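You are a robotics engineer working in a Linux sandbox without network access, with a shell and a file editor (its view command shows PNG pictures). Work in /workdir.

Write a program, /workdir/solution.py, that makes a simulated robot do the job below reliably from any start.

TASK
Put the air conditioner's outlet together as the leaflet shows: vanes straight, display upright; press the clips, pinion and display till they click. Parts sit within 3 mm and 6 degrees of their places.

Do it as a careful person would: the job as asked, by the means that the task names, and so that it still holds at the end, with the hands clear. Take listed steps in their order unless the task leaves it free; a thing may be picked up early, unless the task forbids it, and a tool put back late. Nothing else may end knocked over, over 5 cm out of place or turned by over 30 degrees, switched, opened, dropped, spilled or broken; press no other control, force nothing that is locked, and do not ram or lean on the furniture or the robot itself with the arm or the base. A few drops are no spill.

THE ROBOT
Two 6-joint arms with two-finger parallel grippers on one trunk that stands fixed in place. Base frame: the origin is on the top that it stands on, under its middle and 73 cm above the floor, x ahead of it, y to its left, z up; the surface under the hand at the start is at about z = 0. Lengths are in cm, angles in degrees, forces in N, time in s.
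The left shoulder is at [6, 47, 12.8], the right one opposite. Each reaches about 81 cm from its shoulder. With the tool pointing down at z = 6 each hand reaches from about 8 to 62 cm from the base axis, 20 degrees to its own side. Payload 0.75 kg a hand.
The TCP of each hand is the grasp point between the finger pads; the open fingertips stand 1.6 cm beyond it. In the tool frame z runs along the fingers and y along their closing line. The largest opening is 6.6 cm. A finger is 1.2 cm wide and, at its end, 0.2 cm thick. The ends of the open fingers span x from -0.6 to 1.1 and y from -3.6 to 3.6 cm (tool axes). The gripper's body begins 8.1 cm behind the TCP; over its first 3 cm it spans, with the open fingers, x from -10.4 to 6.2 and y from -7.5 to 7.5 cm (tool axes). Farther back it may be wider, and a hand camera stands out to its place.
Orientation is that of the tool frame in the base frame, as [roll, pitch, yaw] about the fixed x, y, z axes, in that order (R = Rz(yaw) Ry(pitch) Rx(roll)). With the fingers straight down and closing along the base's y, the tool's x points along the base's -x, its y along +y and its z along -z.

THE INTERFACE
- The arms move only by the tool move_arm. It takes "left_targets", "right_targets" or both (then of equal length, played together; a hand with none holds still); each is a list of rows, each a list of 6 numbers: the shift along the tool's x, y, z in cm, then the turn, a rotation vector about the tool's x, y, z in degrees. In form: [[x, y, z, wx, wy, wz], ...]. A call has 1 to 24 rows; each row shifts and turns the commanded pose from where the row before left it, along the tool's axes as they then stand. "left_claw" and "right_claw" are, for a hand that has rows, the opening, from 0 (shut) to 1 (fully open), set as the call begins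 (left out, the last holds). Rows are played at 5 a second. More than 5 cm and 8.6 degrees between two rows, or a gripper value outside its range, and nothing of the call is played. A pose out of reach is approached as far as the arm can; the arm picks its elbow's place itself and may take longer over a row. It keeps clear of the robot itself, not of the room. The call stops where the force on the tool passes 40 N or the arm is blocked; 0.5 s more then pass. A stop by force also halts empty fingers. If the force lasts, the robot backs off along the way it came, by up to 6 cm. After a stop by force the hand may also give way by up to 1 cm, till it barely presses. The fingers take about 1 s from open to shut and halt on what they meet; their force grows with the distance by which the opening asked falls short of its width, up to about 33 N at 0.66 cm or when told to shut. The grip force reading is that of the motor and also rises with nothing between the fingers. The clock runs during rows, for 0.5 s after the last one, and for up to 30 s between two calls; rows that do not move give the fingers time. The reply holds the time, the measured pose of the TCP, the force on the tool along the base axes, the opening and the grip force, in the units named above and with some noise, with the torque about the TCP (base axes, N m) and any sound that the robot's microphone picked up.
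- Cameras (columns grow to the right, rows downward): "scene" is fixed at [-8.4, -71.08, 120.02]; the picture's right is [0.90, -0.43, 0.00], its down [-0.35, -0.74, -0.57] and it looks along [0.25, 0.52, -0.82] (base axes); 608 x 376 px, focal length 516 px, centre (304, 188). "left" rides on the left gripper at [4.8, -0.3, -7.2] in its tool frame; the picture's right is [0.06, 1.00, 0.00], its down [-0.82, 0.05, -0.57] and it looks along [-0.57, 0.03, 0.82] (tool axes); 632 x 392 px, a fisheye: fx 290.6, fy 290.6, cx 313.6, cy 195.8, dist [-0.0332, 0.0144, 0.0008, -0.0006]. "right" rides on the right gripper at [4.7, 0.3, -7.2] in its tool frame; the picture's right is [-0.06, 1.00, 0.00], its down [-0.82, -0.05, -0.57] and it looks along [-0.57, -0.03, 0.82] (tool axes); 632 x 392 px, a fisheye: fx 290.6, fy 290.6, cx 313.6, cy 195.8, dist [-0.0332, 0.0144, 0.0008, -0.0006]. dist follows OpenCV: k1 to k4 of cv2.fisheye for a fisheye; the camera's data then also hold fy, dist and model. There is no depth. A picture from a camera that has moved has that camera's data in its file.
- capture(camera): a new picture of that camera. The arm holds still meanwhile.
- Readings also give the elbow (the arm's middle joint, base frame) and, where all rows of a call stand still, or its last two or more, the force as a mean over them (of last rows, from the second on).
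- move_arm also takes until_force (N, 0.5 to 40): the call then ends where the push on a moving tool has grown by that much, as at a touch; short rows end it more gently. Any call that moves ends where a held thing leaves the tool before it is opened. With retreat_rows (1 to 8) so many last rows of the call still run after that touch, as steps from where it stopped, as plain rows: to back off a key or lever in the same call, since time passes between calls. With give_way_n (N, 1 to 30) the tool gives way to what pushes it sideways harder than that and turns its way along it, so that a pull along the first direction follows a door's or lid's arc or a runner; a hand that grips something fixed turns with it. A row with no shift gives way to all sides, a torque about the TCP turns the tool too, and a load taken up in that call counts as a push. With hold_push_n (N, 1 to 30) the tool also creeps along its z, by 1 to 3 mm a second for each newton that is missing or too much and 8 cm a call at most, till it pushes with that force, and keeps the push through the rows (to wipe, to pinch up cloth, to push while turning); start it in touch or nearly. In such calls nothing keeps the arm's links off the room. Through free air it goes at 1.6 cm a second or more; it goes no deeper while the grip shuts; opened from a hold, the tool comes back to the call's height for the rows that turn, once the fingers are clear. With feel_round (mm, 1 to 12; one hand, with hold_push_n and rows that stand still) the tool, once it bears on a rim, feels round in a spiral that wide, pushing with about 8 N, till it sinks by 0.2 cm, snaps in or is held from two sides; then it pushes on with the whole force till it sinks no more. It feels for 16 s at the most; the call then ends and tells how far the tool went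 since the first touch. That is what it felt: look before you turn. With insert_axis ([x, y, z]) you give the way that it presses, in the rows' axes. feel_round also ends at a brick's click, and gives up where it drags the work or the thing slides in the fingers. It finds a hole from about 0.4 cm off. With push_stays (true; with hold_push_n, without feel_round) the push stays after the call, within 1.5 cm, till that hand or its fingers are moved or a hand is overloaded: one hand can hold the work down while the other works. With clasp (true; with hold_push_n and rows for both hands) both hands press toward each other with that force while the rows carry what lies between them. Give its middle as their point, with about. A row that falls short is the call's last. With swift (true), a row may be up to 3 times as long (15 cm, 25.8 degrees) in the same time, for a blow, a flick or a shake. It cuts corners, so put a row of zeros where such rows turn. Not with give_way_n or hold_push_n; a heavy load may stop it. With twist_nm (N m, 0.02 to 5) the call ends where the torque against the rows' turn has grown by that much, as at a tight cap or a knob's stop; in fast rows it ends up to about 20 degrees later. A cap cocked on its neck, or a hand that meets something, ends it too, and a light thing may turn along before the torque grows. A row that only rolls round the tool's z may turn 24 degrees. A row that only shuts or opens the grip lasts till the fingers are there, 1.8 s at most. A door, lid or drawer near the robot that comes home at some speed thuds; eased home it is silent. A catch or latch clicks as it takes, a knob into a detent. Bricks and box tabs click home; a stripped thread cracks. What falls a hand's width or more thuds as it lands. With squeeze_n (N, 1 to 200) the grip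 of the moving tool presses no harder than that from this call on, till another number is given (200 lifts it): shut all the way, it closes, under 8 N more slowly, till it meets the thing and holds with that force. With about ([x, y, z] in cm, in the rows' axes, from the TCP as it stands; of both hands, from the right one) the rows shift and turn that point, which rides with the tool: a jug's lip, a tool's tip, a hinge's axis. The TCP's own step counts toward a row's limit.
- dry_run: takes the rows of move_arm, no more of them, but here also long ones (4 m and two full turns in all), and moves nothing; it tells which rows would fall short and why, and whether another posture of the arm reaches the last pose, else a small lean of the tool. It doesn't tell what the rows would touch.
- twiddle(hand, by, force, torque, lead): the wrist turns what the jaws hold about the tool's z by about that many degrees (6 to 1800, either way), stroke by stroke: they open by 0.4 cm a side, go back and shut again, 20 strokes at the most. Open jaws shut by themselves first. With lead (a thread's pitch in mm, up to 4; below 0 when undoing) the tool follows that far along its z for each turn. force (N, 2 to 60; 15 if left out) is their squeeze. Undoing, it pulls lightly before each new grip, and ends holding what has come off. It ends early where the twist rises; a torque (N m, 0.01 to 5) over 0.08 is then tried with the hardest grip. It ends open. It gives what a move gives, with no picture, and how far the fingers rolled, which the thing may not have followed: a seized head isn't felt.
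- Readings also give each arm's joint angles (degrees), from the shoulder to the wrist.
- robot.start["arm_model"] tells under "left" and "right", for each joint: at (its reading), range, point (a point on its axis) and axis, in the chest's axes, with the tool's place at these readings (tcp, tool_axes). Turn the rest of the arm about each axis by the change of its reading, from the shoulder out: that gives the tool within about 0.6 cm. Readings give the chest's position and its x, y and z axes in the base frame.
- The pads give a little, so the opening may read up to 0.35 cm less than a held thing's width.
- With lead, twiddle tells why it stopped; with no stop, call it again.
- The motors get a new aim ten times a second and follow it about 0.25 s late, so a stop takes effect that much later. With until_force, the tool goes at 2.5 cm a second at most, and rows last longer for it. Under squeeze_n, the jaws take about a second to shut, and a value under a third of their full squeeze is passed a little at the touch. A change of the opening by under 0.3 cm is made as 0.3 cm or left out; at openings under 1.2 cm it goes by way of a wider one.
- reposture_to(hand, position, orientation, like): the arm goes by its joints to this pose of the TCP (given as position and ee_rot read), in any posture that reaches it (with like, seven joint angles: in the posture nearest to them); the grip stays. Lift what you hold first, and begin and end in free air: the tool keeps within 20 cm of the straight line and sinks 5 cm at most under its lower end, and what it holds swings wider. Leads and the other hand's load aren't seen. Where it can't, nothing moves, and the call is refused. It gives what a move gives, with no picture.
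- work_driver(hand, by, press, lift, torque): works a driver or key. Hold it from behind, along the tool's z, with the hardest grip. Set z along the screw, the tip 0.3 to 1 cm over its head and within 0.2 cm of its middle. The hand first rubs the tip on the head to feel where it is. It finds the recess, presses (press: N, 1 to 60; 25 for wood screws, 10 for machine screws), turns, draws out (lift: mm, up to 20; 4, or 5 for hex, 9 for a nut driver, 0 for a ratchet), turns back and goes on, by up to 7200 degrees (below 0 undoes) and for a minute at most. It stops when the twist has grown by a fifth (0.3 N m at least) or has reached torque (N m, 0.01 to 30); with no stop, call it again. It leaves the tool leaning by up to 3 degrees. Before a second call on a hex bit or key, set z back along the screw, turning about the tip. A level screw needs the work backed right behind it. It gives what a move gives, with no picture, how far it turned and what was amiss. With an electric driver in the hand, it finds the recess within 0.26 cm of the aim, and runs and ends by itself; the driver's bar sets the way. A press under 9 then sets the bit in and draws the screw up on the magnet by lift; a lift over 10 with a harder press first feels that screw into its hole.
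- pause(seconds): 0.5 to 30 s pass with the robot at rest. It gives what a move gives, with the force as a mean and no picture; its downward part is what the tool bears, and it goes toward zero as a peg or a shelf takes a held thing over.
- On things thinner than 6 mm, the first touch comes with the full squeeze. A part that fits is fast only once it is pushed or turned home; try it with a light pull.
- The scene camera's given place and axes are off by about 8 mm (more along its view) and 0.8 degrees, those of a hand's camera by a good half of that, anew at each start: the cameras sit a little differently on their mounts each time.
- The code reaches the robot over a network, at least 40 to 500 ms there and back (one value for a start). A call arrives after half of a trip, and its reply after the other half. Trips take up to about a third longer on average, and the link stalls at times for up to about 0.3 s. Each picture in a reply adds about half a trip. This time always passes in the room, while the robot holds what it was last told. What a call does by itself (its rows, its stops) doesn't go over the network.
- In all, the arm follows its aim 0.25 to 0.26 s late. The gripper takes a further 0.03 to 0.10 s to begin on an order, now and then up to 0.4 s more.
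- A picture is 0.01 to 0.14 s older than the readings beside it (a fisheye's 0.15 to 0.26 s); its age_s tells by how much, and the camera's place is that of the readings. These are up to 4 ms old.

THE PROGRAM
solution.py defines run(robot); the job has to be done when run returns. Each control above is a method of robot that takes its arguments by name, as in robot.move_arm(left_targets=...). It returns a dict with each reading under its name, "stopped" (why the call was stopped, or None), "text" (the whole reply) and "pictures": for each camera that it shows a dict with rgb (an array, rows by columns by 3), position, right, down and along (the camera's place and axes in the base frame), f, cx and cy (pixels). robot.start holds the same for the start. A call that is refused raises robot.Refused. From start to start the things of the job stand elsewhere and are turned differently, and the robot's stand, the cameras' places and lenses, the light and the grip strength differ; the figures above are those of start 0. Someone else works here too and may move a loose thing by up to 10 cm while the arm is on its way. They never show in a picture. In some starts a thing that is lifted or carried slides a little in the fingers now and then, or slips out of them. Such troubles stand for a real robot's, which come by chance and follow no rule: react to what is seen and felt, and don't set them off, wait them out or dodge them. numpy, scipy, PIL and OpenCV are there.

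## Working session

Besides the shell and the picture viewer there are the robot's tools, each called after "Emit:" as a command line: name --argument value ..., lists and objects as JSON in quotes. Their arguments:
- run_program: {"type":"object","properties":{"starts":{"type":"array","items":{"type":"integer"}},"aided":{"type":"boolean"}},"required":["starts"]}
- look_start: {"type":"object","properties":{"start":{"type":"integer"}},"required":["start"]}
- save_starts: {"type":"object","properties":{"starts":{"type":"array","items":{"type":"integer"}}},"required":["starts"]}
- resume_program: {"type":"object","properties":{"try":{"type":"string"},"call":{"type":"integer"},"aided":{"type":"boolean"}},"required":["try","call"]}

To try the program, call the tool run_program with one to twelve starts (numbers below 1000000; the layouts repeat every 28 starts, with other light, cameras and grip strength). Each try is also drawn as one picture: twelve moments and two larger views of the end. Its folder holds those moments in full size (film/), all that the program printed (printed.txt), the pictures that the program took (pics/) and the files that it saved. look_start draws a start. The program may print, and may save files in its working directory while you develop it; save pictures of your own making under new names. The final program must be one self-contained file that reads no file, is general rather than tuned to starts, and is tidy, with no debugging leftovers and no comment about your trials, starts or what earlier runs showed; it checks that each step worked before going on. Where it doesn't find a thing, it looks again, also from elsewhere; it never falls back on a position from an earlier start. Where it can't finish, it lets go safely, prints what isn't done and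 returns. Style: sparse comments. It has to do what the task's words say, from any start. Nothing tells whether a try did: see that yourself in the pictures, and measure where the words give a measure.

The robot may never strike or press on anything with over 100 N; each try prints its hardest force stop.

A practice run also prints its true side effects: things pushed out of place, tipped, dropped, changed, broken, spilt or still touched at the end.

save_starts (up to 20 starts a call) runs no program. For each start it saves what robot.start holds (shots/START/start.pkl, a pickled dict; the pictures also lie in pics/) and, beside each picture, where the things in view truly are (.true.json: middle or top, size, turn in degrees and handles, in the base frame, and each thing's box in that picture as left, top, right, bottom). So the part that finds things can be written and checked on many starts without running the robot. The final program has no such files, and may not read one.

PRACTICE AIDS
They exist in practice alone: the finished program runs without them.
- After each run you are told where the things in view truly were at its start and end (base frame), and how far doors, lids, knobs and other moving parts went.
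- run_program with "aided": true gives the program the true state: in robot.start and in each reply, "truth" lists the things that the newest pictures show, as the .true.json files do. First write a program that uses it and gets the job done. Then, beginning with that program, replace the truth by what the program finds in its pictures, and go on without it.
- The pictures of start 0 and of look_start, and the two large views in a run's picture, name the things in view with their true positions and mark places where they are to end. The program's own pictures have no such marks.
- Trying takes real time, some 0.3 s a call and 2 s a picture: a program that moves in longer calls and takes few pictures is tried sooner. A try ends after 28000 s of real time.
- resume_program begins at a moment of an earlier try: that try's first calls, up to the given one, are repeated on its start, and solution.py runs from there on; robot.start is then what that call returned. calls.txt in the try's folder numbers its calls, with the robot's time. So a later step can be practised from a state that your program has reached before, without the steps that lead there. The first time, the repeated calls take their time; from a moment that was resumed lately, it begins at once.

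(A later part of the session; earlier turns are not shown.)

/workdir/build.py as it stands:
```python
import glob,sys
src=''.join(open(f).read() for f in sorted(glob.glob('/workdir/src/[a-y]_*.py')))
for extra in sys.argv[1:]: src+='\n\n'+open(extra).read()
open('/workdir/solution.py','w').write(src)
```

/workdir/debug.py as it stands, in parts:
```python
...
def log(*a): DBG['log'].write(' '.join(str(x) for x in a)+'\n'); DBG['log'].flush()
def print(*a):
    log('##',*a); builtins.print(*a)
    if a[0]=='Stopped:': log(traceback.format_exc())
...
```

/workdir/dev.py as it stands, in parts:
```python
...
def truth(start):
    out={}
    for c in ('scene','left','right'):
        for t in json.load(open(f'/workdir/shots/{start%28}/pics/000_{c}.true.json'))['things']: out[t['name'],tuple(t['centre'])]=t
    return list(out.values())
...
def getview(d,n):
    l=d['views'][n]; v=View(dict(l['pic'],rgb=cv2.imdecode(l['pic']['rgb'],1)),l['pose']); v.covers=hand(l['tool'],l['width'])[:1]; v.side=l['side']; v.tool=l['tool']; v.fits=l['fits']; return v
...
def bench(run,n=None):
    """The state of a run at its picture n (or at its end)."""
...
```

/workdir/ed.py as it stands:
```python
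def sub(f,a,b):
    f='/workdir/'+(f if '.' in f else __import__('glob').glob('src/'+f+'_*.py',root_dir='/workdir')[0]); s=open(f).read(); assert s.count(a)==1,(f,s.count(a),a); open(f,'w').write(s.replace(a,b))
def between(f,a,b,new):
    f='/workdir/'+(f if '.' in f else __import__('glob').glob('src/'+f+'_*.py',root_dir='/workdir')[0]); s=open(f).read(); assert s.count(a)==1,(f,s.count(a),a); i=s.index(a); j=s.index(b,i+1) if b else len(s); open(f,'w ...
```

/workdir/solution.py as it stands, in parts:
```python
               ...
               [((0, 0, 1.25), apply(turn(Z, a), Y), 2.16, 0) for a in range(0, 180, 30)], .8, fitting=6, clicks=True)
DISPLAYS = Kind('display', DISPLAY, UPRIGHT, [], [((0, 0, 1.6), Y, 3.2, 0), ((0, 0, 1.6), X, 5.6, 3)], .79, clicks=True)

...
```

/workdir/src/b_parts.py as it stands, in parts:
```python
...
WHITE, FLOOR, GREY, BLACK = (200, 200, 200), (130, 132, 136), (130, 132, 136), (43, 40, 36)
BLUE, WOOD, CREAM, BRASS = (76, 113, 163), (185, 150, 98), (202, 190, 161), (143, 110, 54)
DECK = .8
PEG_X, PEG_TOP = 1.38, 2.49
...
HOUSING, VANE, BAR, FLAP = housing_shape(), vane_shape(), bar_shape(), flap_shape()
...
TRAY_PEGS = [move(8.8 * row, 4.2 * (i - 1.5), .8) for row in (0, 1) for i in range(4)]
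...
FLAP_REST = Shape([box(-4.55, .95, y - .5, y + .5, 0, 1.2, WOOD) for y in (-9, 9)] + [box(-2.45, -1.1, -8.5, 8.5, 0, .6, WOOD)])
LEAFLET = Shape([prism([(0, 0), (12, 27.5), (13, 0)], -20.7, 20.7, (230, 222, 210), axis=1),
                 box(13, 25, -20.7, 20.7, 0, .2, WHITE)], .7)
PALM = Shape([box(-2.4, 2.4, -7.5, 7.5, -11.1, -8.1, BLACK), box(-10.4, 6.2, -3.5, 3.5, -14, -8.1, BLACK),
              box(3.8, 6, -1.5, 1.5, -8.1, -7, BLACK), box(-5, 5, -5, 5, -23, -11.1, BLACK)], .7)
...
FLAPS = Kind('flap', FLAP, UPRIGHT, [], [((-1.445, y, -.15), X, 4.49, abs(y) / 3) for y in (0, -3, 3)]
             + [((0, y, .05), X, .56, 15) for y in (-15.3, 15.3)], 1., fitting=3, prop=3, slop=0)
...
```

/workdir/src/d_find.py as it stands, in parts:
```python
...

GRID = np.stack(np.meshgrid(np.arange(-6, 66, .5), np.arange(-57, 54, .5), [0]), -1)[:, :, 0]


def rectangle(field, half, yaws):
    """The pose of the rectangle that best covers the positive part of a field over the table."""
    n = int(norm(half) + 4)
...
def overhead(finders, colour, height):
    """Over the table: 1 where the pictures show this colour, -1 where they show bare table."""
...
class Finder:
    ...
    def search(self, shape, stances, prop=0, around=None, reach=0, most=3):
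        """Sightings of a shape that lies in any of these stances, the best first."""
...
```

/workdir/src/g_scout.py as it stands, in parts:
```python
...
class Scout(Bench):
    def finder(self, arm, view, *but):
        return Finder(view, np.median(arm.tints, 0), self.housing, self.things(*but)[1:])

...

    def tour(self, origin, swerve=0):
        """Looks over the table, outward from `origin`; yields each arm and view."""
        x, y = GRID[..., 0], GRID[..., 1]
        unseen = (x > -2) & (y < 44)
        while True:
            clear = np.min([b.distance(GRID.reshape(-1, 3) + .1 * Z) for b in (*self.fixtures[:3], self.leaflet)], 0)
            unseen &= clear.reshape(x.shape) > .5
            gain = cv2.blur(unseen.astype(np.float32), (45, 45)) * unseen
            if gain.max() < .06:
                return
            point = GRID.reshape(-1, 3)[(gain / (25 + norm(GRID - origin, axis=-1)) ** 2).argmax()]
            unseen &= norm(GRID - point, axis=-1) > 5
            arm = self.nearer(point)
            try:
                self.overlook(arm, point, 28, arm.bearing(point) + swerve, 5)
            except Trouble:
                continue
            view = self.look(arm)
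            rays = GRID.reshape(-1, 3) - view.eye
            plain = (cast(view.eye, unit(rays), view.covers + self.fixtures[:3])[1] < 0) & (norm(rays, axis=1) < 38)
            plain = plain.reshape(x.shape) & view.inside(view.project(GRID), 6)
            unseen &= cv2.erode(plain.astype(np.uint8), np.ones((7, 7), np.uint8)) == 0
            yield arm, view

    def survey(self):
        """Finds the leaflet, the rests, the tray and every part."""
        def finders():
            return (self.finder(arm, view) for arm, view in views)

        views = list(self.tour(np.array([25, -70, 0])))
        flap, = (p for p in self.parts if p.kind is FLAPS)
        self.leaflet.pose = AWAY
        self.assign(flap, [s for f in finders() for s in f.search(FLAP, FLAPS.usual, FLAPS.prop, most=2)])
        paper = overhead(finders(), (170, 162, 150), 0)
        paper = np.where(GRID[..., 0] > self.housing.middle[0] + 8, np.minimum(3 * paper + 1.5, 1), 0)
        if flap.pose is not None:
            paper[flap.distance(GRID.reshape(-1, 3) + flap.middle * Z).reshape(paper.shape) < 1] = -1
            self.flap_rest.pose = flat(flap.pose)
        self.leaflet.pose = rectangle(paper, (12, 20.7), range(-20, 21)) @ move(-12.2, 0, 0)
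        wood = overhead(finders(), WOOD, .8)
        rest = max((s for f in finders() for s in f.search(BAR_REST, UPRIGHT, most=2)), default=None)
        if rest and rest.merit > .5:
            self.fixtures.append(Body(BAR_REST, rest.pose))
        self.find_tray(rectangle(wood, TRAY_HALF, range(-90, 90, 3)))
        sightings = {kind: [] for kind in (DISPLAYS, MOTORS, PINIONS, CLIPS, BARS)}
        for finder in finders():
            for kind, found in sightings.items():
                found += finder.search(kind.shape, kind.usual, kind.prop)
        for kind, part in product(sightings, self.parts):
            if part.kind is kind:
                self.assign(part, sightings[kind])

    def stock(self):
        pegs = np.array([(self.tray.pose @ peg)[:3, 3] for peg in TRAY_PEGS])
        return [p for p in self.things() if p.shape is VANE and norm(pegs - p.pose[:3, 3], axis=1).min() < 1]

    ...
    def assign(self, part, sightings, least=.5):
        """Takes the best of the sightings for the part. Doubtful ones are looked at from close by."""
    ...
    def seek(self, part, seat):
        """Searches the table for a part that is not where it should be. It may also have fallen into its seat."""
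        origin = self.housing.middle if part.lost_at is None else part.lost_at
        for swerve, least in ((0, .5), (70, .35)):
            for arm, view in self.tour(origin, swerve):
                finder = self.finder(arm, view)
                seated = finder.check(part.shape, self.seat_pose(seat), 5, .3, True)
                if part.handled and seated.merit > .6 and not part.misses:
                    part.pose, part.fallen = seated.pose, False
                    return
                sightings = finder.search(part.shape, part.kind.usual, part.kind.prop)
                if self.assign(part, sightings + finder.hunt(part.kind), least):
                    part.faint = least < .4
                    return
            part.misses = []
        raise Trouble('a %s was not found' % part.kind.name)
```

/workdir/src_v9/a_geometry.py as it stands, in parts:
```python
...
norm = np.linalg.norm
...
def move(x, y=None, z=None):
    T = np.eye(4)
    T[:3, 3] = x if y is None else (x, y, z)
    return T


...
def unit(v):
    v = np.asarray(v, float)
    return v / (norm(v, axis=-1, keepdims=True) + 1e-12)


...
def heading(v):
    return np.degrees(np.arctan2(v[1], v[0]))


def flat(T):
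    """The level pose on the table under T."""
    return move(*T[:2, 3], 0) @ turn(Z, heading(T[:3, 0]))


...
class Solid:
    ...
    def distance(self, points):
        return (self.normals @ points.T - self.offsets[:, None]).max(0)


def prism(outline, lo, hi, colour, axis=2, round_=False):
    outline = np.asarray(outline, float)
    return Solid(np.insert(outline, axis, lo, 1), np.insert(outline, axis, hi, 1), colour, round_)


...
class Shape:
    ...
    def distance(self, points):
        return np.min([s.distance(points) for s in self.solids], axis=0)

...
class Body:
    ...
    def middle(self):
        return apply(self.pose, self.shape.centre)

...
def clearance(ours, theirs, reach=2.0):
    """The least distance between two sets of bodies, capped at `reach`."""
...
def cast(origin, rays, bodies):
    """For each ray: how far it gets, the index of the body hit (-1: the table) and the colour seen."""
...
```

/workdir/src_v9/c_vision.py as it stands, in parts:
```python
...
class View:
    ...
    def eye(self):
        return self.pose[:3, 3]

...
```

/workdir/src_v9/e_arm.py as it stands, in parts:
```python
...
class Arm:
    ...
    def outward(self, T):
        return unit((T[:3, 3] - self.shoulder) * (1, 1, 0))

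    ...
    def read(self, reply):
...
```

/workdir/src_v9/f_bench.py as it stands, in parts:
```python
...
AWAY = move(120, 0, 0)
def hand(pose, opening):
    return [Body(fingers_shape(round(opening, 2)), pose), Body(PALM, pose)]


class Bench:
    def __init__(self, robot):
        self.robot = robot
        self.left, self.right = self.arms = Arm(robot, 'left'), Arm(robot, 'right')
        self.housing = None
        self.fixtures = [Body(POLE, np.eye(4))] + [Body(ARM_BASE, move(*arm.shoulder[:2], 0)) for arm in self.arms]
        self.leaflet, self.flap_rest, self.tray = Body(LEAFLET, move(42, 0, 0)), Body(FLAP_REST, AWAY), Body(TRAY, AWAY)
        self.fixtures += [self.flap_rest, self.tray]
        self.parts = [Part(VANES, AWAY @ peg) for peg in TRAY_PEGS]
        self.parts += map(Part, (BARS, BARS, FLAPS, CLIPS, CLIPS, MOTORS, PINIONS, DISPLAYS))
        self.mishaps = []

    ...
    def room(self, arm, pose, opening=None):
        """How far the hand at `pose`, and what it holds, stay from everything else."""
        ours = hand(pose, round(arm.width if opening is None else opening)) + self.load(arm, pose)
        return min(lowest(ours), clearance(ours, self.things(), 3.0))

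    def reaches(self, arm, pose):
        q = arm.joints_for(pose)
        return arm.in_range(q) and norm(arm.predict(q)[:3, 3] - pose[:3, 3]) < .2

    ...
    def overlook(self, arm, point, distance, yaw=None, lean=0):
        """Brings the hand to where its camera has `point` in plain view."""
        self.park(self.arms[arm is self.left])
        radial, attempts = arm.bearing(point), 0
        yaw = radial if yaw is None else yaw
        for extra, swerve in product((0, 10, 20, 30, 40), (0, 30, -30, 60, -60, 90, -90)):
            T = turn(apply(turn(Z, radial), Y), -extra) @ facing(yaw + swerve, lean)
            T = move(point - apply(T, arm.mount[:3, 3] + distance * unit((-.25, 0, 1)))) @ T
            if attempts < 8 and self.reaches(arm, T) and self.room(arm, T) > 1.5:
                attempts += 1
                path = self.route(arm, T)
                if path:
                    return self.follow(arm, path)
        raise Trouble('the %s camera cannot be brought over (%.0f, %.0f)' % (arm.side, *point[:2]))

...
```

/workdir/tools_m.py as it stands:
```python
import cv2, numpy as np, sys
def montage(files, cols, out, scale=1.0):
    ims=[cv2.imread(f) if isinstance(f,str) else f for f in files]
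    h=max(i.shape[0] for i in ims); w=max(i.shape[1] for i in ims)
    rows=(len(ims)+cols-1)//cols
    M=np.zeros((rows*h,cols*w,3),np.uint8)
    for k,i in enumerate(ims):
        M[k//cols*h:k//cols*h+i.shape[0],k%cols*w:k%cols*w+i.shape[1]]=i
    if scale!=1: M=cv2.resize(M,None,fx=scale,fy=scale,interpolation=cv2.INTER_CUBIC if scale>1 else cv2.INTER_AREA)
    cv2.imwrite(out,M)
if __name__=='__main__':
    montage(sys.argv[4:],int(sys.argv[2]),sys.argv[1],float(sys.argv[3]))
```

```bash
cd /workdir && export OMP_NUM_THREADS=1 OPENBLAS_NUM_THREADS=1 && cat > tmp/e1.py <<'E'
from ed import *
sub('b',"""PALM = Shape(""","""LEAFLET_ZONE = Shape([prism([(42, 0), (54, 27.5), (75, 27.5), (75, 0)], -34, 34, WHITE, axis=1)], .7)
PALM = Shape(""")
sub('f',"Body(LEAFLET, move(42, 0, 0)), Body(FLAP_REST, AWAY)","Body(LEAFLET_ZONE, np.eye(4)), Body(FLAP_REST, AWAY)")
sub('f',"""            if attempts < 8 and self.reaches(arm, T) and self.room(arm, T) > 1.5:
""","""            way_back = np.arange(0, max(norm((T[:3, 3] - arm.shoulder)[:2]) - 42, 1), 3)
            if attempts < 8 and self.reaches(arm, T) and all(self.room(arm, move(-d * arm.outward(T)) @ T) > 1.5 for d in way_back):
""")
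between('g',"    def tour(self","            if gain.max()","""    def tour(self, origin, unseen, swerve=0):
        \"\"\"Looks over what is `unseen` of the table, outward from `origin`; yields each arm and view.\"\"\"
        clear = np.min([b.distance(GRID.reshape(-1, 3) + .1 * Z) for b in (*self.fixtures[:3], self.leaflet)], 0)
        while True:
            wanted = unseen & (clear.reshape(unseen.shape) > .5)
            gain = cv2.blur(wanted.astype(np.float32), (45, 45)) * wanted
""")
sub('g',"""            plain = (cast(view.eye, unit(rays), view.covers + self.fixtures[:3])[1] < 0) & (norm(rays, axis=1) < 38)
            plain = plain.reshape(x.shape) &""","""            plain = (cast(view.eye, unit(rays), view.covers + self.fixtures[:3])[1] < 0) & (norm(rays, axis=1) < 38)
            plain = plain.reshape(unseen.shape) &""")
between('g',"        def finders():","        wood = overhead(","""        def finders(*but):
            return (self.finder(arm, view, *but) for arm, view in views)

        origin, unseen = np.array([25, -70, 0]), TABLE_TOP.copy()
        views = list(self.tour(origin, unseen))
        flap, = (p for p in self.parts if p.kind is FLAPS)
        flaps = [s for f in finders(self.leaflet) for s in f.search(FLAP, FLAPS.usual, FLAPS.prop, most=2)]
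        paper = overhead(finders(self.leaflet), PAPER, 0)
        self.find_leaflet(paper, max(flaps).pose if flaps else AWAY)
        if self.assign(flap, flaps):
            self.find_leaflet(paper, flap.pose)
            self.flap_rest.pose = flat(flap.pose)
        views += self.tour(origin, unseen)
""")
sub('g',"""    def stock(self):""","""    def find_leaflet(self, paper, flap_pose):
        \"\"\"Places the leaflet on what looks like paper behind the housing, and is not the flap.\"\"\"
        flap = Body(FLAP, flap_pose)
        paper = np.where(GRID[..., 0] > self.housing.middle[0] + 8, np.minimum(3 * paper + 1.5, 1), 0)
        paper[flap.distance(GRID.reshape(-1, 3) + flap.middle * Z).reshape(paper.shape) < 1] = -1
        self.leaflet = Body(LEAFLET, rectangle(paper, (12, 20.7), range(-20, 21)) @ move(-12.2, 0, 0))

    def stock(self):""")
sub('g',"self.tour(origin, swerve):","self.tour(origin, TABLE_TOP.copy(), swerve):")
sub('d',"""[0]), -1)[:, :, 0]


def rectangle""","""[0]), -1)[:, :, 0]
TABLE_TOP = (GRID[..., 0] > -2) & (GRID[..., 1] < 44)


def rectangle""")
sub('b',"BLUE, WOOD, CREAM, BRASS = (76, 113, 163), (185, 150, 98), (202, 190, 161), (143, 110, 54)","BLUE, WOOD, CREAM, BRASS = (76, 113, 163), (185, 150, 98), (202, 190, 161), (143, 110, 54)\nPAPER = (170, 162, 150)")
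E
PYTHONPATH=$PYTHONPATH:/workdir python3 tmp/e1.py; python3 build.py; sed -n 12,62p src/g_scout.py; sed -i 's/b.leaflet.pose=d\[.leaflet.\]/b.leaflet=Body(LEAFLET,d["leaflet"])/' dev.py; cat tmp/sv.py | head -30
```

```text
    def nearer(self, point):
        return min(self.arms, key=lambda arm: norm(point[:2] - arm.shoulder[:2]))

    def tour(self, origin, unseen, swerve=0):
        """Looks over what is `unseen` of the table, outward from `origin`; yields each arm and view."""
        clear = np.min([b.distance(GRID.reshape(-1, 3) + .1 * Z) for b in (*self.fixtures[:3], self.leaflet)], 0)
        while True:
            wanted = unseen & (clear.reshape(unseen.shape) > .5)
            gain = cv2.blur(wanted.astype(np.float32), (45, 45)) * wanted
            if gain.max() < .06:
                return
            point = GRID.reshape(-1, 3)[(gain / (25 + norm(GRID - origin, axis=-1)) ** 2).argmax()]
            unseen &= norm(GRID - point, axis=-1) > 5
            arm = self.nearer(point)
            try:
                self.overlook(arm, point, 28, arm.bearing(point) + swerve, 5)
            except Trouble:
                continue
            view = self.look(arm)
            rays = GRID.reshape(-1, 3) - view.eye
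            plain = (cast(view.eye, unit(rays), view.covers + self.fixtures[:3])[1] < 0) & (norm(rays, axis=1) < 38)
            plain = plain.reshape(unseen.shape) & view.inside(view.project(GRID), 6)
            unseen &= cv2.erode(plain.astype(np.uint8), np.ones((7, 7), np.uint8)) == 0
            yield arm, view

    def survey(self):
        """Finds the leaflet, the rests, the tray and every part."""
        def finders(*but):
            return (self.finder(arm, view, *but) for arm, view in views)

        origin, unseen = np.array([25, -70, 0]), TABLE_TOP.copy()
        views = list(self.tour(origin, unseen))
        flap, = (p for p in self.parts if p.kind is FLAPS)
        flaps = [s for f in finders(self.leaflet) for s in f.search(FLAP, FLAPS.usual, FLAPS.prop, most=2)]
        paper = overhead(finders(self.leaflet), PAPER, 0)
        self.find_leaflet(paper, max(flaps).pose if flaps else AWAY)
        if self.assign(flap, flaps):
            self.find_leaflet(paper, flap.pose)
            self.flap_rest.pose = flat(flap.pose)
        views += self.tour(origin, unseen)
        wood = overhead(finders(), WOOD, .8)
        rest = max((s for f in finders() for s in f.search(BAR_REST, UPRIGHT, most=2)), default=None)
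        if rest and rest.merit > .5:
            self.fixtures.append(Body(BAR_REST, rest.pose))
        self.find_tray(rectangle(wood, TRAY_HALF, range(-90, 90, 3)))
        sightings = {kind: [] for kind in (DISPLAYS, MOTORS, PINIONS, CLIPS, BARS)}
        for finder in finders():
            for kind, found in sightings.items():
                found += finder.search(kind.shape, kind.usual, kind.prop)
        for kind, part in product(sightings, self.parts):
            if part.kind is kind:
exec(open('/workdir/dev.py').read())
import re
NAME={'link bar':'link bar','clip':'bearing clip','motor':'swing motor','pinion':'drive pinion','display':'display module','flap':'louvre flap'}
_check=Finder.check
def check(self,shape,pose,prop=0,shift=.25,seated=False):
    s=_check(self,shape,pose,prop,shift,seated); o=Outline(self.view,[Body(shape,s.pose)],self.known)
    s.old,s.new=o.support(),o.support(self.known,.5); s.sunk=clearance([Body(shape,s.pose)],self.known[:1]); return s
Finder.check=check
for run in sys.argv[1:]:
    st=int(run.split('start')[1]); L=open(f'runs/{run}/log.txt').read(); L=L[:L.index('find_tray')] if 'find_tray' in L else L[:L.index('PLAN')]
    last=int(re.findall(r'^\[(\d+) ',L,re.M)[-1]); b,d=bench(run,last+2)
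    for p in b.parts:
        if p.kind not in (VANES,FLAPS): p.pose=None
    out=[]; tr=truth(st)
    for n in range(26,last+1):
        v=getview(d,n); f=b.finder(getattr(b,v.side),v)
        for kind in (BARS,CLIPS,DISPLAYS,MOTORS,PINIONS):
            for s in f.search(kind.shape,kind.usual,kind.prop):
                k=[i for i,t in enumerate(tr) if t['name']==NAME[kind.name] and norm(s.middle[:2]-t['centre'][:2])<2.2]
                out.append((run,n,kind.name,k[0] if k else -1,s.merit,s.old,s.new,s.sunk,s.pose))
    pickle.dump(out,open(f'tmp/sv_{run}.pkl','wb'))
```

```bash
cd /workdir && export OMP_NUM_THREADS=1 OPENBLAS_NUM_THREADS=1 && cat > tmp/v.py <<'E'
exec(open('dev.py').read())
import re,glob
Zb=Body(LEAFLET_ZONE,np.eye(4))
for run in [r.split('/')[1] for r in sorted(glob.glob('runs/036_*')+glob.glob('runs/034_start13[1-7]'))]:
    L=open(f'runs/{run}/log.txt').read(); L=L[:L.index('find_tray')]
    last=int(re.findall(r'^\[(\d+) ',L,re.M)[-1]); b,d=bench(run,last); old=d['leaflet']
    for p in b.parts[8:]: p.pose=None
    for p,peg in zip(b.parts,TRAY_PEGS): p.pose=AWAY@peg
    b.fixtures=b.fixtures[:3]
    vs=[getview(d,n) for n in range(26,last+1)]; n0=len(vs); vs=[v for v in vs if clearance(hand(v.tool,6.6),[Zb],3.)>1.5]
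    fs=[b.finder(getattr(b,v.side),v,b.leaflet) for v in vs]
    flaps=[s for f in fs for s in f.search(FLAP,FLAPS.usual,FLAPS.prop,most=2)]
    paper=overhead(fs,PAPER,0); b.find_leaflet(paper,max(flaps).pose); T=b.leaflet.pose
    tf=[t['centre'] for t in truth(int(run.split('start')[1])) if t['name']=='louvre flap']
    print(run,n0,len(vs),old[:2,3].round(1),round(heading(old[:3,0])),'->',T[:2,3].round(1),round(heading(T[:3,0])),'flap %.2f'%max(flaps).merit,max(flaps).middle.round(1),tf,flush=True)
E
python3 tmp/v.py
```

```text
034_start131 29 26 [50.3  4.9] 3 -> [50.8  4.9] 3 flap 0.99 [44.7  0.5  1.2] [[44.2, 0.3, 1.6]]
034_start132 28 25 [49.8 -1.2] 1 -> [49.8 -1. ] 0 flap 0.99 [42.8  6.3  1.4] [[42.1, 6.1, 1.6]]
034_start133 28 23 [50.8 -0.5] 0 -> [51.3 -0.7] 1 flap 0.99 [44.4 -1.6  1.7] [[44.4, -1.5, 1.6]]
034_start134 28 25 [48.8  2.5] 0 -> [49.3  2.7] -1 flap 1.00 [43.7 -3.8  1.4] [[43.6, -4.0, 1.6]]
034_start136 29 26 [49.3  0.9] 5 -> [49.3  0.9] 5 flap 0.99 [43.1 -7.8  1.2] [[42.1, -7.4, 1.6]]
034_start137 31 28 [48.3  3. ] 0 -> [48.3  3. ] 0 flap 0.98 [42.9 -3.4  1.6] [[42.5, -4.0, 1.6]]
036_start110 23 19 [47.8  1.8] 1 -> [47.8  1.3] 1 flap 0.99 [40.4 -2.9  1.1] [[40.1, -3.3, 1.6]]
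036_start128 26 22 [51.3  9.6] -3 -> [51.3  9.6] -3 flap 0.99 [ 40.8 -10.5   1.4] [[40.3, -10.6, 1.6]]
036_start138 31 28 [47.8  1.8] 1 -> [47.8  2.3] 1 flap 0.99 [39.9 -2.8  1.8] [[40.1, -3.3, 1.6]]
036_start139 26 22 [52.3 -0.5] 0 -> [52.8 -0.3] -1 flap 0.99 [42.8 -2.2  1.3] [[41.4, -2.3, 1.6]]
036_start140 27 23 [48.3 -6.2] 1 -> [48.8 -6.7] 1 flap 0.96 [41.1  5.1  1.5] [[41.8, 5.3, 1.6]]
036_start141 24 21 [46.3  8.5] 0 -> [46.3  8.5] 0 flap 0.98 [34.  -2.2  1.6] [[33.9, -2.4, 1.6]]
036_start142 30 27 [51.3  5.7] -1 -> [51.3  5.5] 0 flap 0.98 [41.2  4.5  1.5] [[41.0, 4.7, 1.6]]
036_start143 29 25 [51.3 -0.3] -1 -> [51.3  0.1] -3 flap 0.99 [46.3 -0.2  1.7] [[45.9, -0.5, 1.6]]
036_start144 29 25 [44.4  0.2] 6 -> [44.4  0.7] 6 flap 0.98 [34.6  7.2  2.2] [[35.1, 6.7, 1.6]]
036_start145 28 24 [50.8 -2.5] 0 -> [51.3 -2.5] 0 flap 0.99 [45.9 -0.2  1.4] [[45.2, -0.2, 1.6]]
```

```bash
cd /workdir && L=runs/036_start110/log.txt; n=$(grep -n "display did not click" $L | head -1 | cut -d: -f1); sed -n "$((n-42)),$((n+3))p" $L | cut -c1-130; tail -n +$n $L | grep -v "cmd\|check" | cut -c1-130 | head -24
```

```text
        cmd  -0.2   0.5  -3.0 | off  -0.7  -0.9   1.7   -0.3   0.1  -0.0 | F   3.6  -0.1   4.8 b 4.8 push 0.4
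        cmd   0.5   0.6  -2.2 | off  -3.0  -0.9  -3.3    0.5   0.2  -0.0 | F  -9.8  -0.4   0.9 b -0.6 push -5.0
     fingers 0.00 -> 3.07 f 33 moved [ 0.8  0.3 -1. ]
   > rise
[160 l c1346]
     grip 0.92 of 0.92 [-0.03 -0.    0.04  0.22  0.04 -0.4 ] w 3.07
   > insert
[161 l c1350 H 0.69 d[-0.38  0.32 -0.73]]
     grip 0.97 of 0.96 [-0.    0.    0.02 -0.05  0.19  0.06] w 3.07
      steer step 0.3 push None from [-0.8  1.1  6.2  0.2  0.3 -0.2]
        cmd   0.5  -0.8  -3.0 | off  -0.1   0.3   3.0   -0.0  -0.2   0.3 | F   2.2   0.3   4.8 b 4.3 push -0.1
        cmd   0.1  -0.2  -3.0 | off  -0.1   0.3   0.2   -0.0  -0.2   0.3 | F   2.6   0.9   5.0 b 4.6 push 0.2
[162 l c1355 H 0.72 d[-0.15  0.06 -0.25]]
     grip 0.85 of 0.88 [-0.01  0.    0.01 -0.04 -0.05  0.01] w 3.07
      steer step 0.15 push None from [-0.2  0.3  6.3  0.1 -0.3  0.3]
        cmd   0.1  -0.2  -1.5 | off  -0.1  -0.5   4.5   -0.1  -0.1  -0.2 | F   1.2   0.0   4.8 b 4.0 push -0.5
        cmd   0.1   0.3  -1.5 | off  -1.4  -0.8   1.5    0.2   0.4  -0.2 | F  -3.9  -0.6   1.3 b 0.3 push -4.1
        cmd   1.0   0.6  -1.5 | off  -1.6   0.0   0.3    0.4   0.5  -0.2 | F  -4.2  -0.5   2.9 b 1.1 push -3.3
      steer step 0.15 push 5 from [-1.6  0.   6.3  0.4  0.5 -0.2]
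        cmd   1.1  -0.0  -1.5 | off   2.1  -0.0   6.0   -0.4  -0.1   0.1 | F   2.4  -0.2   3.6 b 3.3 push -1.2
        cmd  -1.5   0.0  -1.5 | off   1.8   0.3   5.6   -0.3  -0.2   0.0 | F   3.1   0.2   4.2 b 4.0 push -0.5
        cmd  -1.3  -0.2  -1.5 | off   0.2   0.3   3.5   -0.2  -0.1   0.1 | F   2.8   0.5   4.8 b 4.6 push 0.2
        cmd  -0.1  -0.2  -1.5 | off   0.3   0.3   2.6   -0.2  -0.1   0.1 | F  -3.8   0.3   3.9 b 3.4 push -1.1
        cmd  -0.2  -0.2  -1.5 | off   0.3   0.3   2.2   -0.1  -0.1   0.1 | F   0.5   0.1   6.0 b 5.1 push 0.6
        cmd  -0.2  -0.2  -1.5 | off   0.3   0.4   1.5   -0.1  -0.1   0.1 | F   0.9   0.6   8.5 b 7.8 push 3.3
        cmd  -0.2  -0.3  -1.5 | off   0.3   0.4   1.0   -0.1  -0.1  -0.0 | F  -1.2   0.3  10.2 b 9.0 push 4.5
        cmd  -0.2  -0.3  -1.5 | off   0.3   0.2  -0.0   -0.0  -0.1  -0.1 | F  -1.1   0.3  11.8 b 10.6 push 6.2
      steer step 0.25 push 4 from [ 0.3  0.2  4.9 -0.  -0.1 -0.1]
   > press
        cmd   0.0   0.0  -1.2 | off   0.2   0.1   4.5   -0.0  -0.1  -0.1 | F  -1.3   0.5  12.8 b 11.6 push 7.2
        cmd   0.0   0.0  -1.2 | off   0.5   0.4   4.0   -0.0  -0.1  -0.1 | F  -1.9   0.3  15.0 b 13.5 push 9.1
        cmd   0.0   0.0  -1.2 | off   0.4   0.3   3.6   -0.1  -0.1  -0.1 | F   1.5   0.8  15.9 b 15.2 push 10.7
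        cmd   0.0   0.0  -1.2 | off   0.4   0.4   2.1   -0.1  -0.1  -0.1 | F   1.4   0.5  17.2 b 16.5 push 12.1
        cmd   0.0   0.0  -1.2 | off   0.4   0.3   2.1   -0.1  -0.1  -0.1 | F   0.3   0.7  19.3 b 18.5 push 14.1
        cmd   0.0   0.0  -1.2 | off   0.4   0.3   2.0   -0.3  -0.3  -0.2 | F   0.4   0.6  22.2 b 19.9 push 15.4
        cmd   0.0   0.0  -1.2 | off   0.4   0.3   2.0   -0.3  -0.3  -0.1 | F   0.2   0.9  24.9 b 22.1 push 17.7
        cmd   0.0   0.0  -1.2 | off   0.4   0.3   2.0   -0.4  -0.3  -0.1 | F  -4.7   0.4  27.1 b 23.3 push 18.8
        cmd   0.0   0.0  -1.2 | off   0.4   0.3   2.0   -0.4  -0.3  -0.1 | F  -5.4   0.8  29.5 b 25.1 push 20.7
        cmd   0.0   0.0  -1.2 | off   0.4   0.3   2.0   -0.4  -0.3  -0.1 | F  -6.1   0.8  31.5 b 26.7 push 22.3
        cmd   0.0   0.0   9.7 | off   0.3   0.3   2.1   -0.4  -0.3  -0.1 | F  -0.8   0.6  11.8 b 11.1 push 6.7
        cmd   0.0   0.0   3.5 | off   0.3   0.3   2.2   -0.3  -0.3  -0.1 | F  -5.1   0.4   2.3 b 2.2 push -2.3
   > rise
## the display did not click
   > take_stock
[163 l c1382 H 0.85 d[-0.43  0.64 -0.32]]
     grip 0.98 of 0.98 [ 0.02  0.    0.2  -0.11  1.41  0.21] w 3.07
## the display did not click
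   > take_stock
[163 l c1382 H 0.85 d[-0.43  0.64 -0.32]]
     grip 0.98 of 0.98 [ 0.02  0.    0.2  -0.11  1.41  0.21] w 3.07
PLAN display t2662 c1382 left from [36.3 24.7  6.2] lean (-1, 0) w 3.20 -> [28.5 16.2  0.8] lean (0, 0) slop 0 up 0 SEAT
   > insert
[164 l c1385 H 0.77 d[-0.02  0.21 -0.96]]
     grip 0.96 of 0.96 [-0.    0.    0.01 -0.04  0.14  0.03] w 3.07
      steer step 0.3 push None from [-0.2  0.5  6.8  0.1  0.2  0. ]
[165 l c1390 H 0.73 d[-0.21  0.25 -0.25]]
     grip 0.87 of 0.88 [-0.    0.    0.01 -0.05 -0.07  0.01] w 3.07
      steer step 0.15 push None from [ 0.1  0.6  6.2  0.  -0.3 -0. ]
      steer step 0.15 push 5 from [-1.7 -1.3  6.3  0.2  0.3 -0.1]
      steer step 0.25 push 4 from [ 0.2  0.3  6.3 -0.  -0.1 -0. ]
   > press
   REPLY left None ['heard: snap']
   > let_go
     fingers 4.17 -> 4.19 f 0 moved [ 0.1  0.5 -0.3]
   > rise
     fingers 6.60 -> 6.57 f 0 moved [ 0.2 -0.4  0.9]
   > review
[166 l c1412 H 0.86 d[-0.13  0.03  0.07]]
ERROR left link bar [ 0.09  0.06  0.11 -0.56 -0.03 -0.15]
   > review
```

```bash
cd /workdir && L=runs/036_start142/log.txt; n=$(grep -n "PLAN pinion" $L | head -1 | cut -d: -f1); tail -n +$n $L | grep -v "check" | awk '/cmd/{last=$0;next}{if(last)print last; last=""; print}' | cut -c1-150 | head -90
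```

```text
PLAN pinion t2492 c1313 right from [47.9  1.1  0.8] lean (25, 0) w 2.16 -> [ 29.7 -20.4   2.9] lean (25, 0) slop 0 up 0 SEAT
[161 r c1316]
     fingers 3.96 -> 3.95 f 0 moved [-0.1  0.2 -0.9]
      steer step 0.35 push None from [-0.   1.7  3.6 -0.2  0.2  0.2]
        cmd  -0.9   0.1  -2.9 | off   0.0  -1.2  -0.8    0.2  -0.2  -0.1 | F  18.2   0.8  -0.9 b 1.1 push -2.8
      steer step 0.3 push 4 from [ 0.  -1.2 14.4  0.2 -0.2 -0.1]
        cmd  -0.2   0.1  -2.1 | off   0.5   0.0  -0.3    0.1  -0.1   0.0 | F  -1.8  -0.6   4.4 b 3.5 push -0.4
     fingers 0.00 -> 2.05 f 25 moved [-0.5 -0.4 -2.3]
   > rise
[162 r c1336]
     grip 0.64 of 0.68 0.68 [-0.01 -0.   -0.   -0.08  0.27  0.03] w 2.05
   > insert
[163 r c1339 H 0.84 d[-0.08 -0.84 -0.84]]
     grip 0.78 of 0.79 [0.   0.   0.   0.   0.06 0.  ] w 2.05
      steer step 0.3 push None from [-1.7  0.2  6.  -0.3  0.  -0. ]
        cmd   0.3  -0.3  -3.0 | off   0.3   1.4   0.1    0.1   0.1   0.4 | F   0.6   0.1   5.6 b 4.7 push 0.8
[164 r c1344 H 0.75 d[-0.07 -0.18 -0.15]]
     grip 0.88 of 0.87 [ 0.   -0.    0.    0.    0.05 -0.  ] w 2.05
      steer step 0.15 push None from [0.1 1.3 6.4 0.1 0.2 0.3]
        cmd   0.3  -0.0  -1.3 | off   0.5  -0.4  -0.9   -0.1   0.1   0.2 | F  -0.4   0.7   5.4 b 4.4 push 0.4
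      steer step 0.15 push 5 from [ 0.5 -0.4  5.1 -0.1  0.1  0.2]
        cmd  -1.2   0.4  -1.5 | off   1.6  -0.4   4.7    0.4  -0.3  -0.0 | F   5.0  -0.6  11.5 b 11.5 push 7.5
   > feel_round
   REPLY right None ['the right tool went since the first touch: [0.04, 0.02, -0.02]']
   > rise
        cmd   0.0   0.0   3.6 | off   0.7  -0.8   4.6    0.0   0.3   0.4 | F   5.2   2.2   1.9 b 3.9 push -0.0
      steer step 0.3 push None from [-0.3 -2.7  5.3  0.   0.6  1. ]
        cmd   0.0   0.2  -1.2 | off  -1.6   0.7  -2.2   -0.3   0.2   0.1 | F  -5.3   0.2   1.1 b 1.0 push -2.9
[165 r c1365 H 0.70 d[0.09 0.21 0.01]]
     grip 0.88 of 0.89 [ 0.   -0.    0.   -0.    0.16 -0.  ] w 2.05
      steer step 0.15 push None from [-1.4  0.8  4.3 -0.4  0.3  0.1]
        cmd   0.2   0.5  -1.3 | off  -0.1  -0.6   0.1   -0.0   0.0  -0.0 | F   0.1   0.4   5.7 b 4.8 push 0.8
      steer step 0.15 push 5 from [-0.1 -0.6  6.1 -0.   0.  -0. ]
        cmd  -1.2   0.5  -1.5 | off   2.0  -0.6   4.7    0.4  -0.6  -0.2 | F   4.1  -1.2  10.1 b 9.9 push 5.9
   > feel_round
   REPLY right None ['the right tool went since the first touch: [0.02, 0.04, -0.04]']
   > rise
        cmd   0.0   0.0   4.3 | off   1.3   0.3   4.4    0.7  -0.5  -0.1 | F  -4.5  -0.2   4.5 b 4.6 push 0.7
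      steer step 0.3 push None from [-2.1  3.   0.6 -0.4  0.4  1. ]
        cmd  -1.1   0.0  -1.0 | off  -0.0  -1.6  -1.1   -0.2  -0.2  -0.2 | F  -2.3   0.1   1.2 b 1.8 push -2.1
[166 r c1382 H 0.70 d[-0.16 -0.07 -0.15]]
     grip 0.65 of 0.68 [ 0.   -0.    0.01  0.    0.02 -0.  ] w 2.05
      steer step 0.15 push None from [-0.2 -1.5  5.2 -0.2 -0.2 -0.2]
        cmd   0.1  -0.2  -1.1 | off  -0.2  -0.1  -0.8    0.1   0.1   0.1 | F   0.9   0.4   5.5 b 4.6 push 0.7
      steer step 0.15 push 5 from [-0.2 -0.1  5.2  0.1  0.1  0.1]
        cmd  -0.6   0.1  -1.5 | off   1.4  -0.3   4.4    0.1  -0.4  -0.3 | F  -1.4  -0.7  10.3 b 9.0 push 5.0
   > feel_round
   REPLY right None ['the right tool went since the first touch: [0.0, 0.02, -0.01]']
   > rise
        cmd   0.0   0.0   4.3 | off   0.9  -0.0   4.3    0.4  -0.6  -0.6 | F   1.5  -0.9   1.8 b 3.2 push -0.8
## the pinion would not go in
   > take_stock
[167 r c1395 H 0.85 d[ 0.02 -0.39 -0.31]]
     grip 0.61 of 0.61 0.65 [ 0.02  0.    0.01  0.1   0.63 -0.05] w 2.05
PLAN pinion t2676 c1395 right from [ 36.  -29.3   6.2] lean (-2, 0) w 2.16 -> [ 29.7 -20.4   2.9] lean (25, 0) slop 0 up 0 SEAT
   > insert
[168 r c1398 H 0.78 d[-0.38 -0.79 -1.2 ]]
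     grip 0.61 of 0.60 [ 0.   -0.    0.    0.    0.03 -0.  ] w 2.05
      steer step 0.3 push None from [-2.1  0.2  3.  -0.5  0.1  0. ]
        cmd   1.5  -0.2  -3.0 | off  -1.2   1.2   0.1   -0.3   0.2  -0.1 | F  -0.6   0.3   5.2 b 4.2 push 0.2
[169 r c1402 H 0.76 d[-0.11 -0.17 -0.33]]
     grip 0.72 of 0.65 [ 0.    0.    0.    0.    0.02 -0.  ] w 2.05
      steer step 0.15 push None from [-1.4  1.2  6.2 -0.3  0.2 -0.1]
        cmd  -0.2   1.2  -1.5 | off  -0.4  -0.2   0.1   -0.2   0.1   0.0 | F  -2.3  -1.0   1.9 b 1.9 push -2.1
      steer step 0.15 push 5 from [-0.4 -0.2  6.1 -0.2  0.1  0. ]
        cmd  -1.1  -0.2  -1.5 | off   1.5   0.3   3.6    0.3  -0.1   0.0 | F   0.4  -0.3  10.6 b 11.2 push 7.1
   > feel_round
   REPLY right None ['the right tool went since the first touch: [0.03, 0.03, -0.01]']
   > rise
        cmd   0.0   0.0   4.3 | off   1.1   0.1   3.8   -0.3   0.4   0.1 | F   6.8   0.9   2.0 b 4.5 push 0.4
      steer step 0.3 push None from [-1.2 -0.9  3.2 -1.2  0.8  1.2]
        cmd  -0.3  -0.4  -1.1 | off  -1.3   0.2  -0.4    0.1  -0.0  -0.1 | F  -4.0  -1.2   0.9 b 1.1 push -3.0
[170 r c1424 H 0.74 d[-0.07  0.19  0.06]]
     grip 0.67 of 0.56 [0.   0.   0.   0.   0.01 0.  ] w 2.05
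      steer step 0.15 push None from [-1.2  0.3  6.1  0.1  0.  -0.1]
        cmd  -1.2  -0.1  -1.0 | off  -0.2  -0.3  -1.0   -0.1   0.0   0.1 | F   2.3   0.8   3.5 b 3.3 push -0.8
      steer step 0.15 push 5 from [-0.2 -0.3  5.  -0.1  0.   0.1]
        cmd  -0.1   0.3  -1.5 | off   2.0  -0.6   3.7    0.3  -0.4   0.3 | F  -6.1   0.5  12.5 b 11.2 push 7.1
   > feel_round
   REPLY right None ['the right tool went since the first touch: [0.05, 0.06, -0.08]']
   > rise
        cmd   0.0   0.0   1.4 | off   2.1  -0.2   3.0    0.4  -0.4   0.4 | F   2.0  -0.7   2.1 b 3.5 push -0.5
      steer step 0.3 push None from [-0.6  1.4  1.3 -0.3  0.3  0.3]
        cmd  -0.8   0.3  -1.7 | off   0.4  -0.2  -0.3    0.4  -0.2  -0.1 | F  -2.2  -0.4   2.2 b 2.4 push -1.6
[171 r c1445 H 0.77 d[-0.03 -0.43 -0.25]]
     grip 0.59 of 0.48 [ 0.  0.  0.  0.  0. -0.] w 2.05
      steer step 0.15 push None from [ 0.1 -0.5  6.   0.4 -0.2 -0.2]
        cmd   0.7   1.3  -1.4 | off   0.7  -0.1   0.2   -0.0  -0.1  -0.2 | F  -1.2   0.1   3.9 b 2.9 push -1.2
      steer step 0.15 push 5 from [ 0.7 -0.1  6.2 -0.  -0.1 -0.2]
        cmd  -0.5  -0.4  -1.5 | off   2.0   0.5   3.4    0.4  -0.1   0.2 | F  -2.9   1.8  10.8 b 9.2 push 5.2
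```

```bash
cd /workdir && cat > tmp/e1.py <<'E'
from ed import *
sub('b',"[((0, 0, 1.6), Y, 3.2, 0), ((0, 0, 1.6), X, 5.6, 3)]","[((0, 0, 1.72), Y, 3.2, 0), ((0, 0, 1.72), X, 5.6, 3)]")
E
PYTHONPATH=$PYTHONPATH:/workdir python3 tmp/e1.py; python3 build.py debug.py && python3 -c "import ast;ast.parse(open('solution.py').read())"
```

```text
(no output)
```

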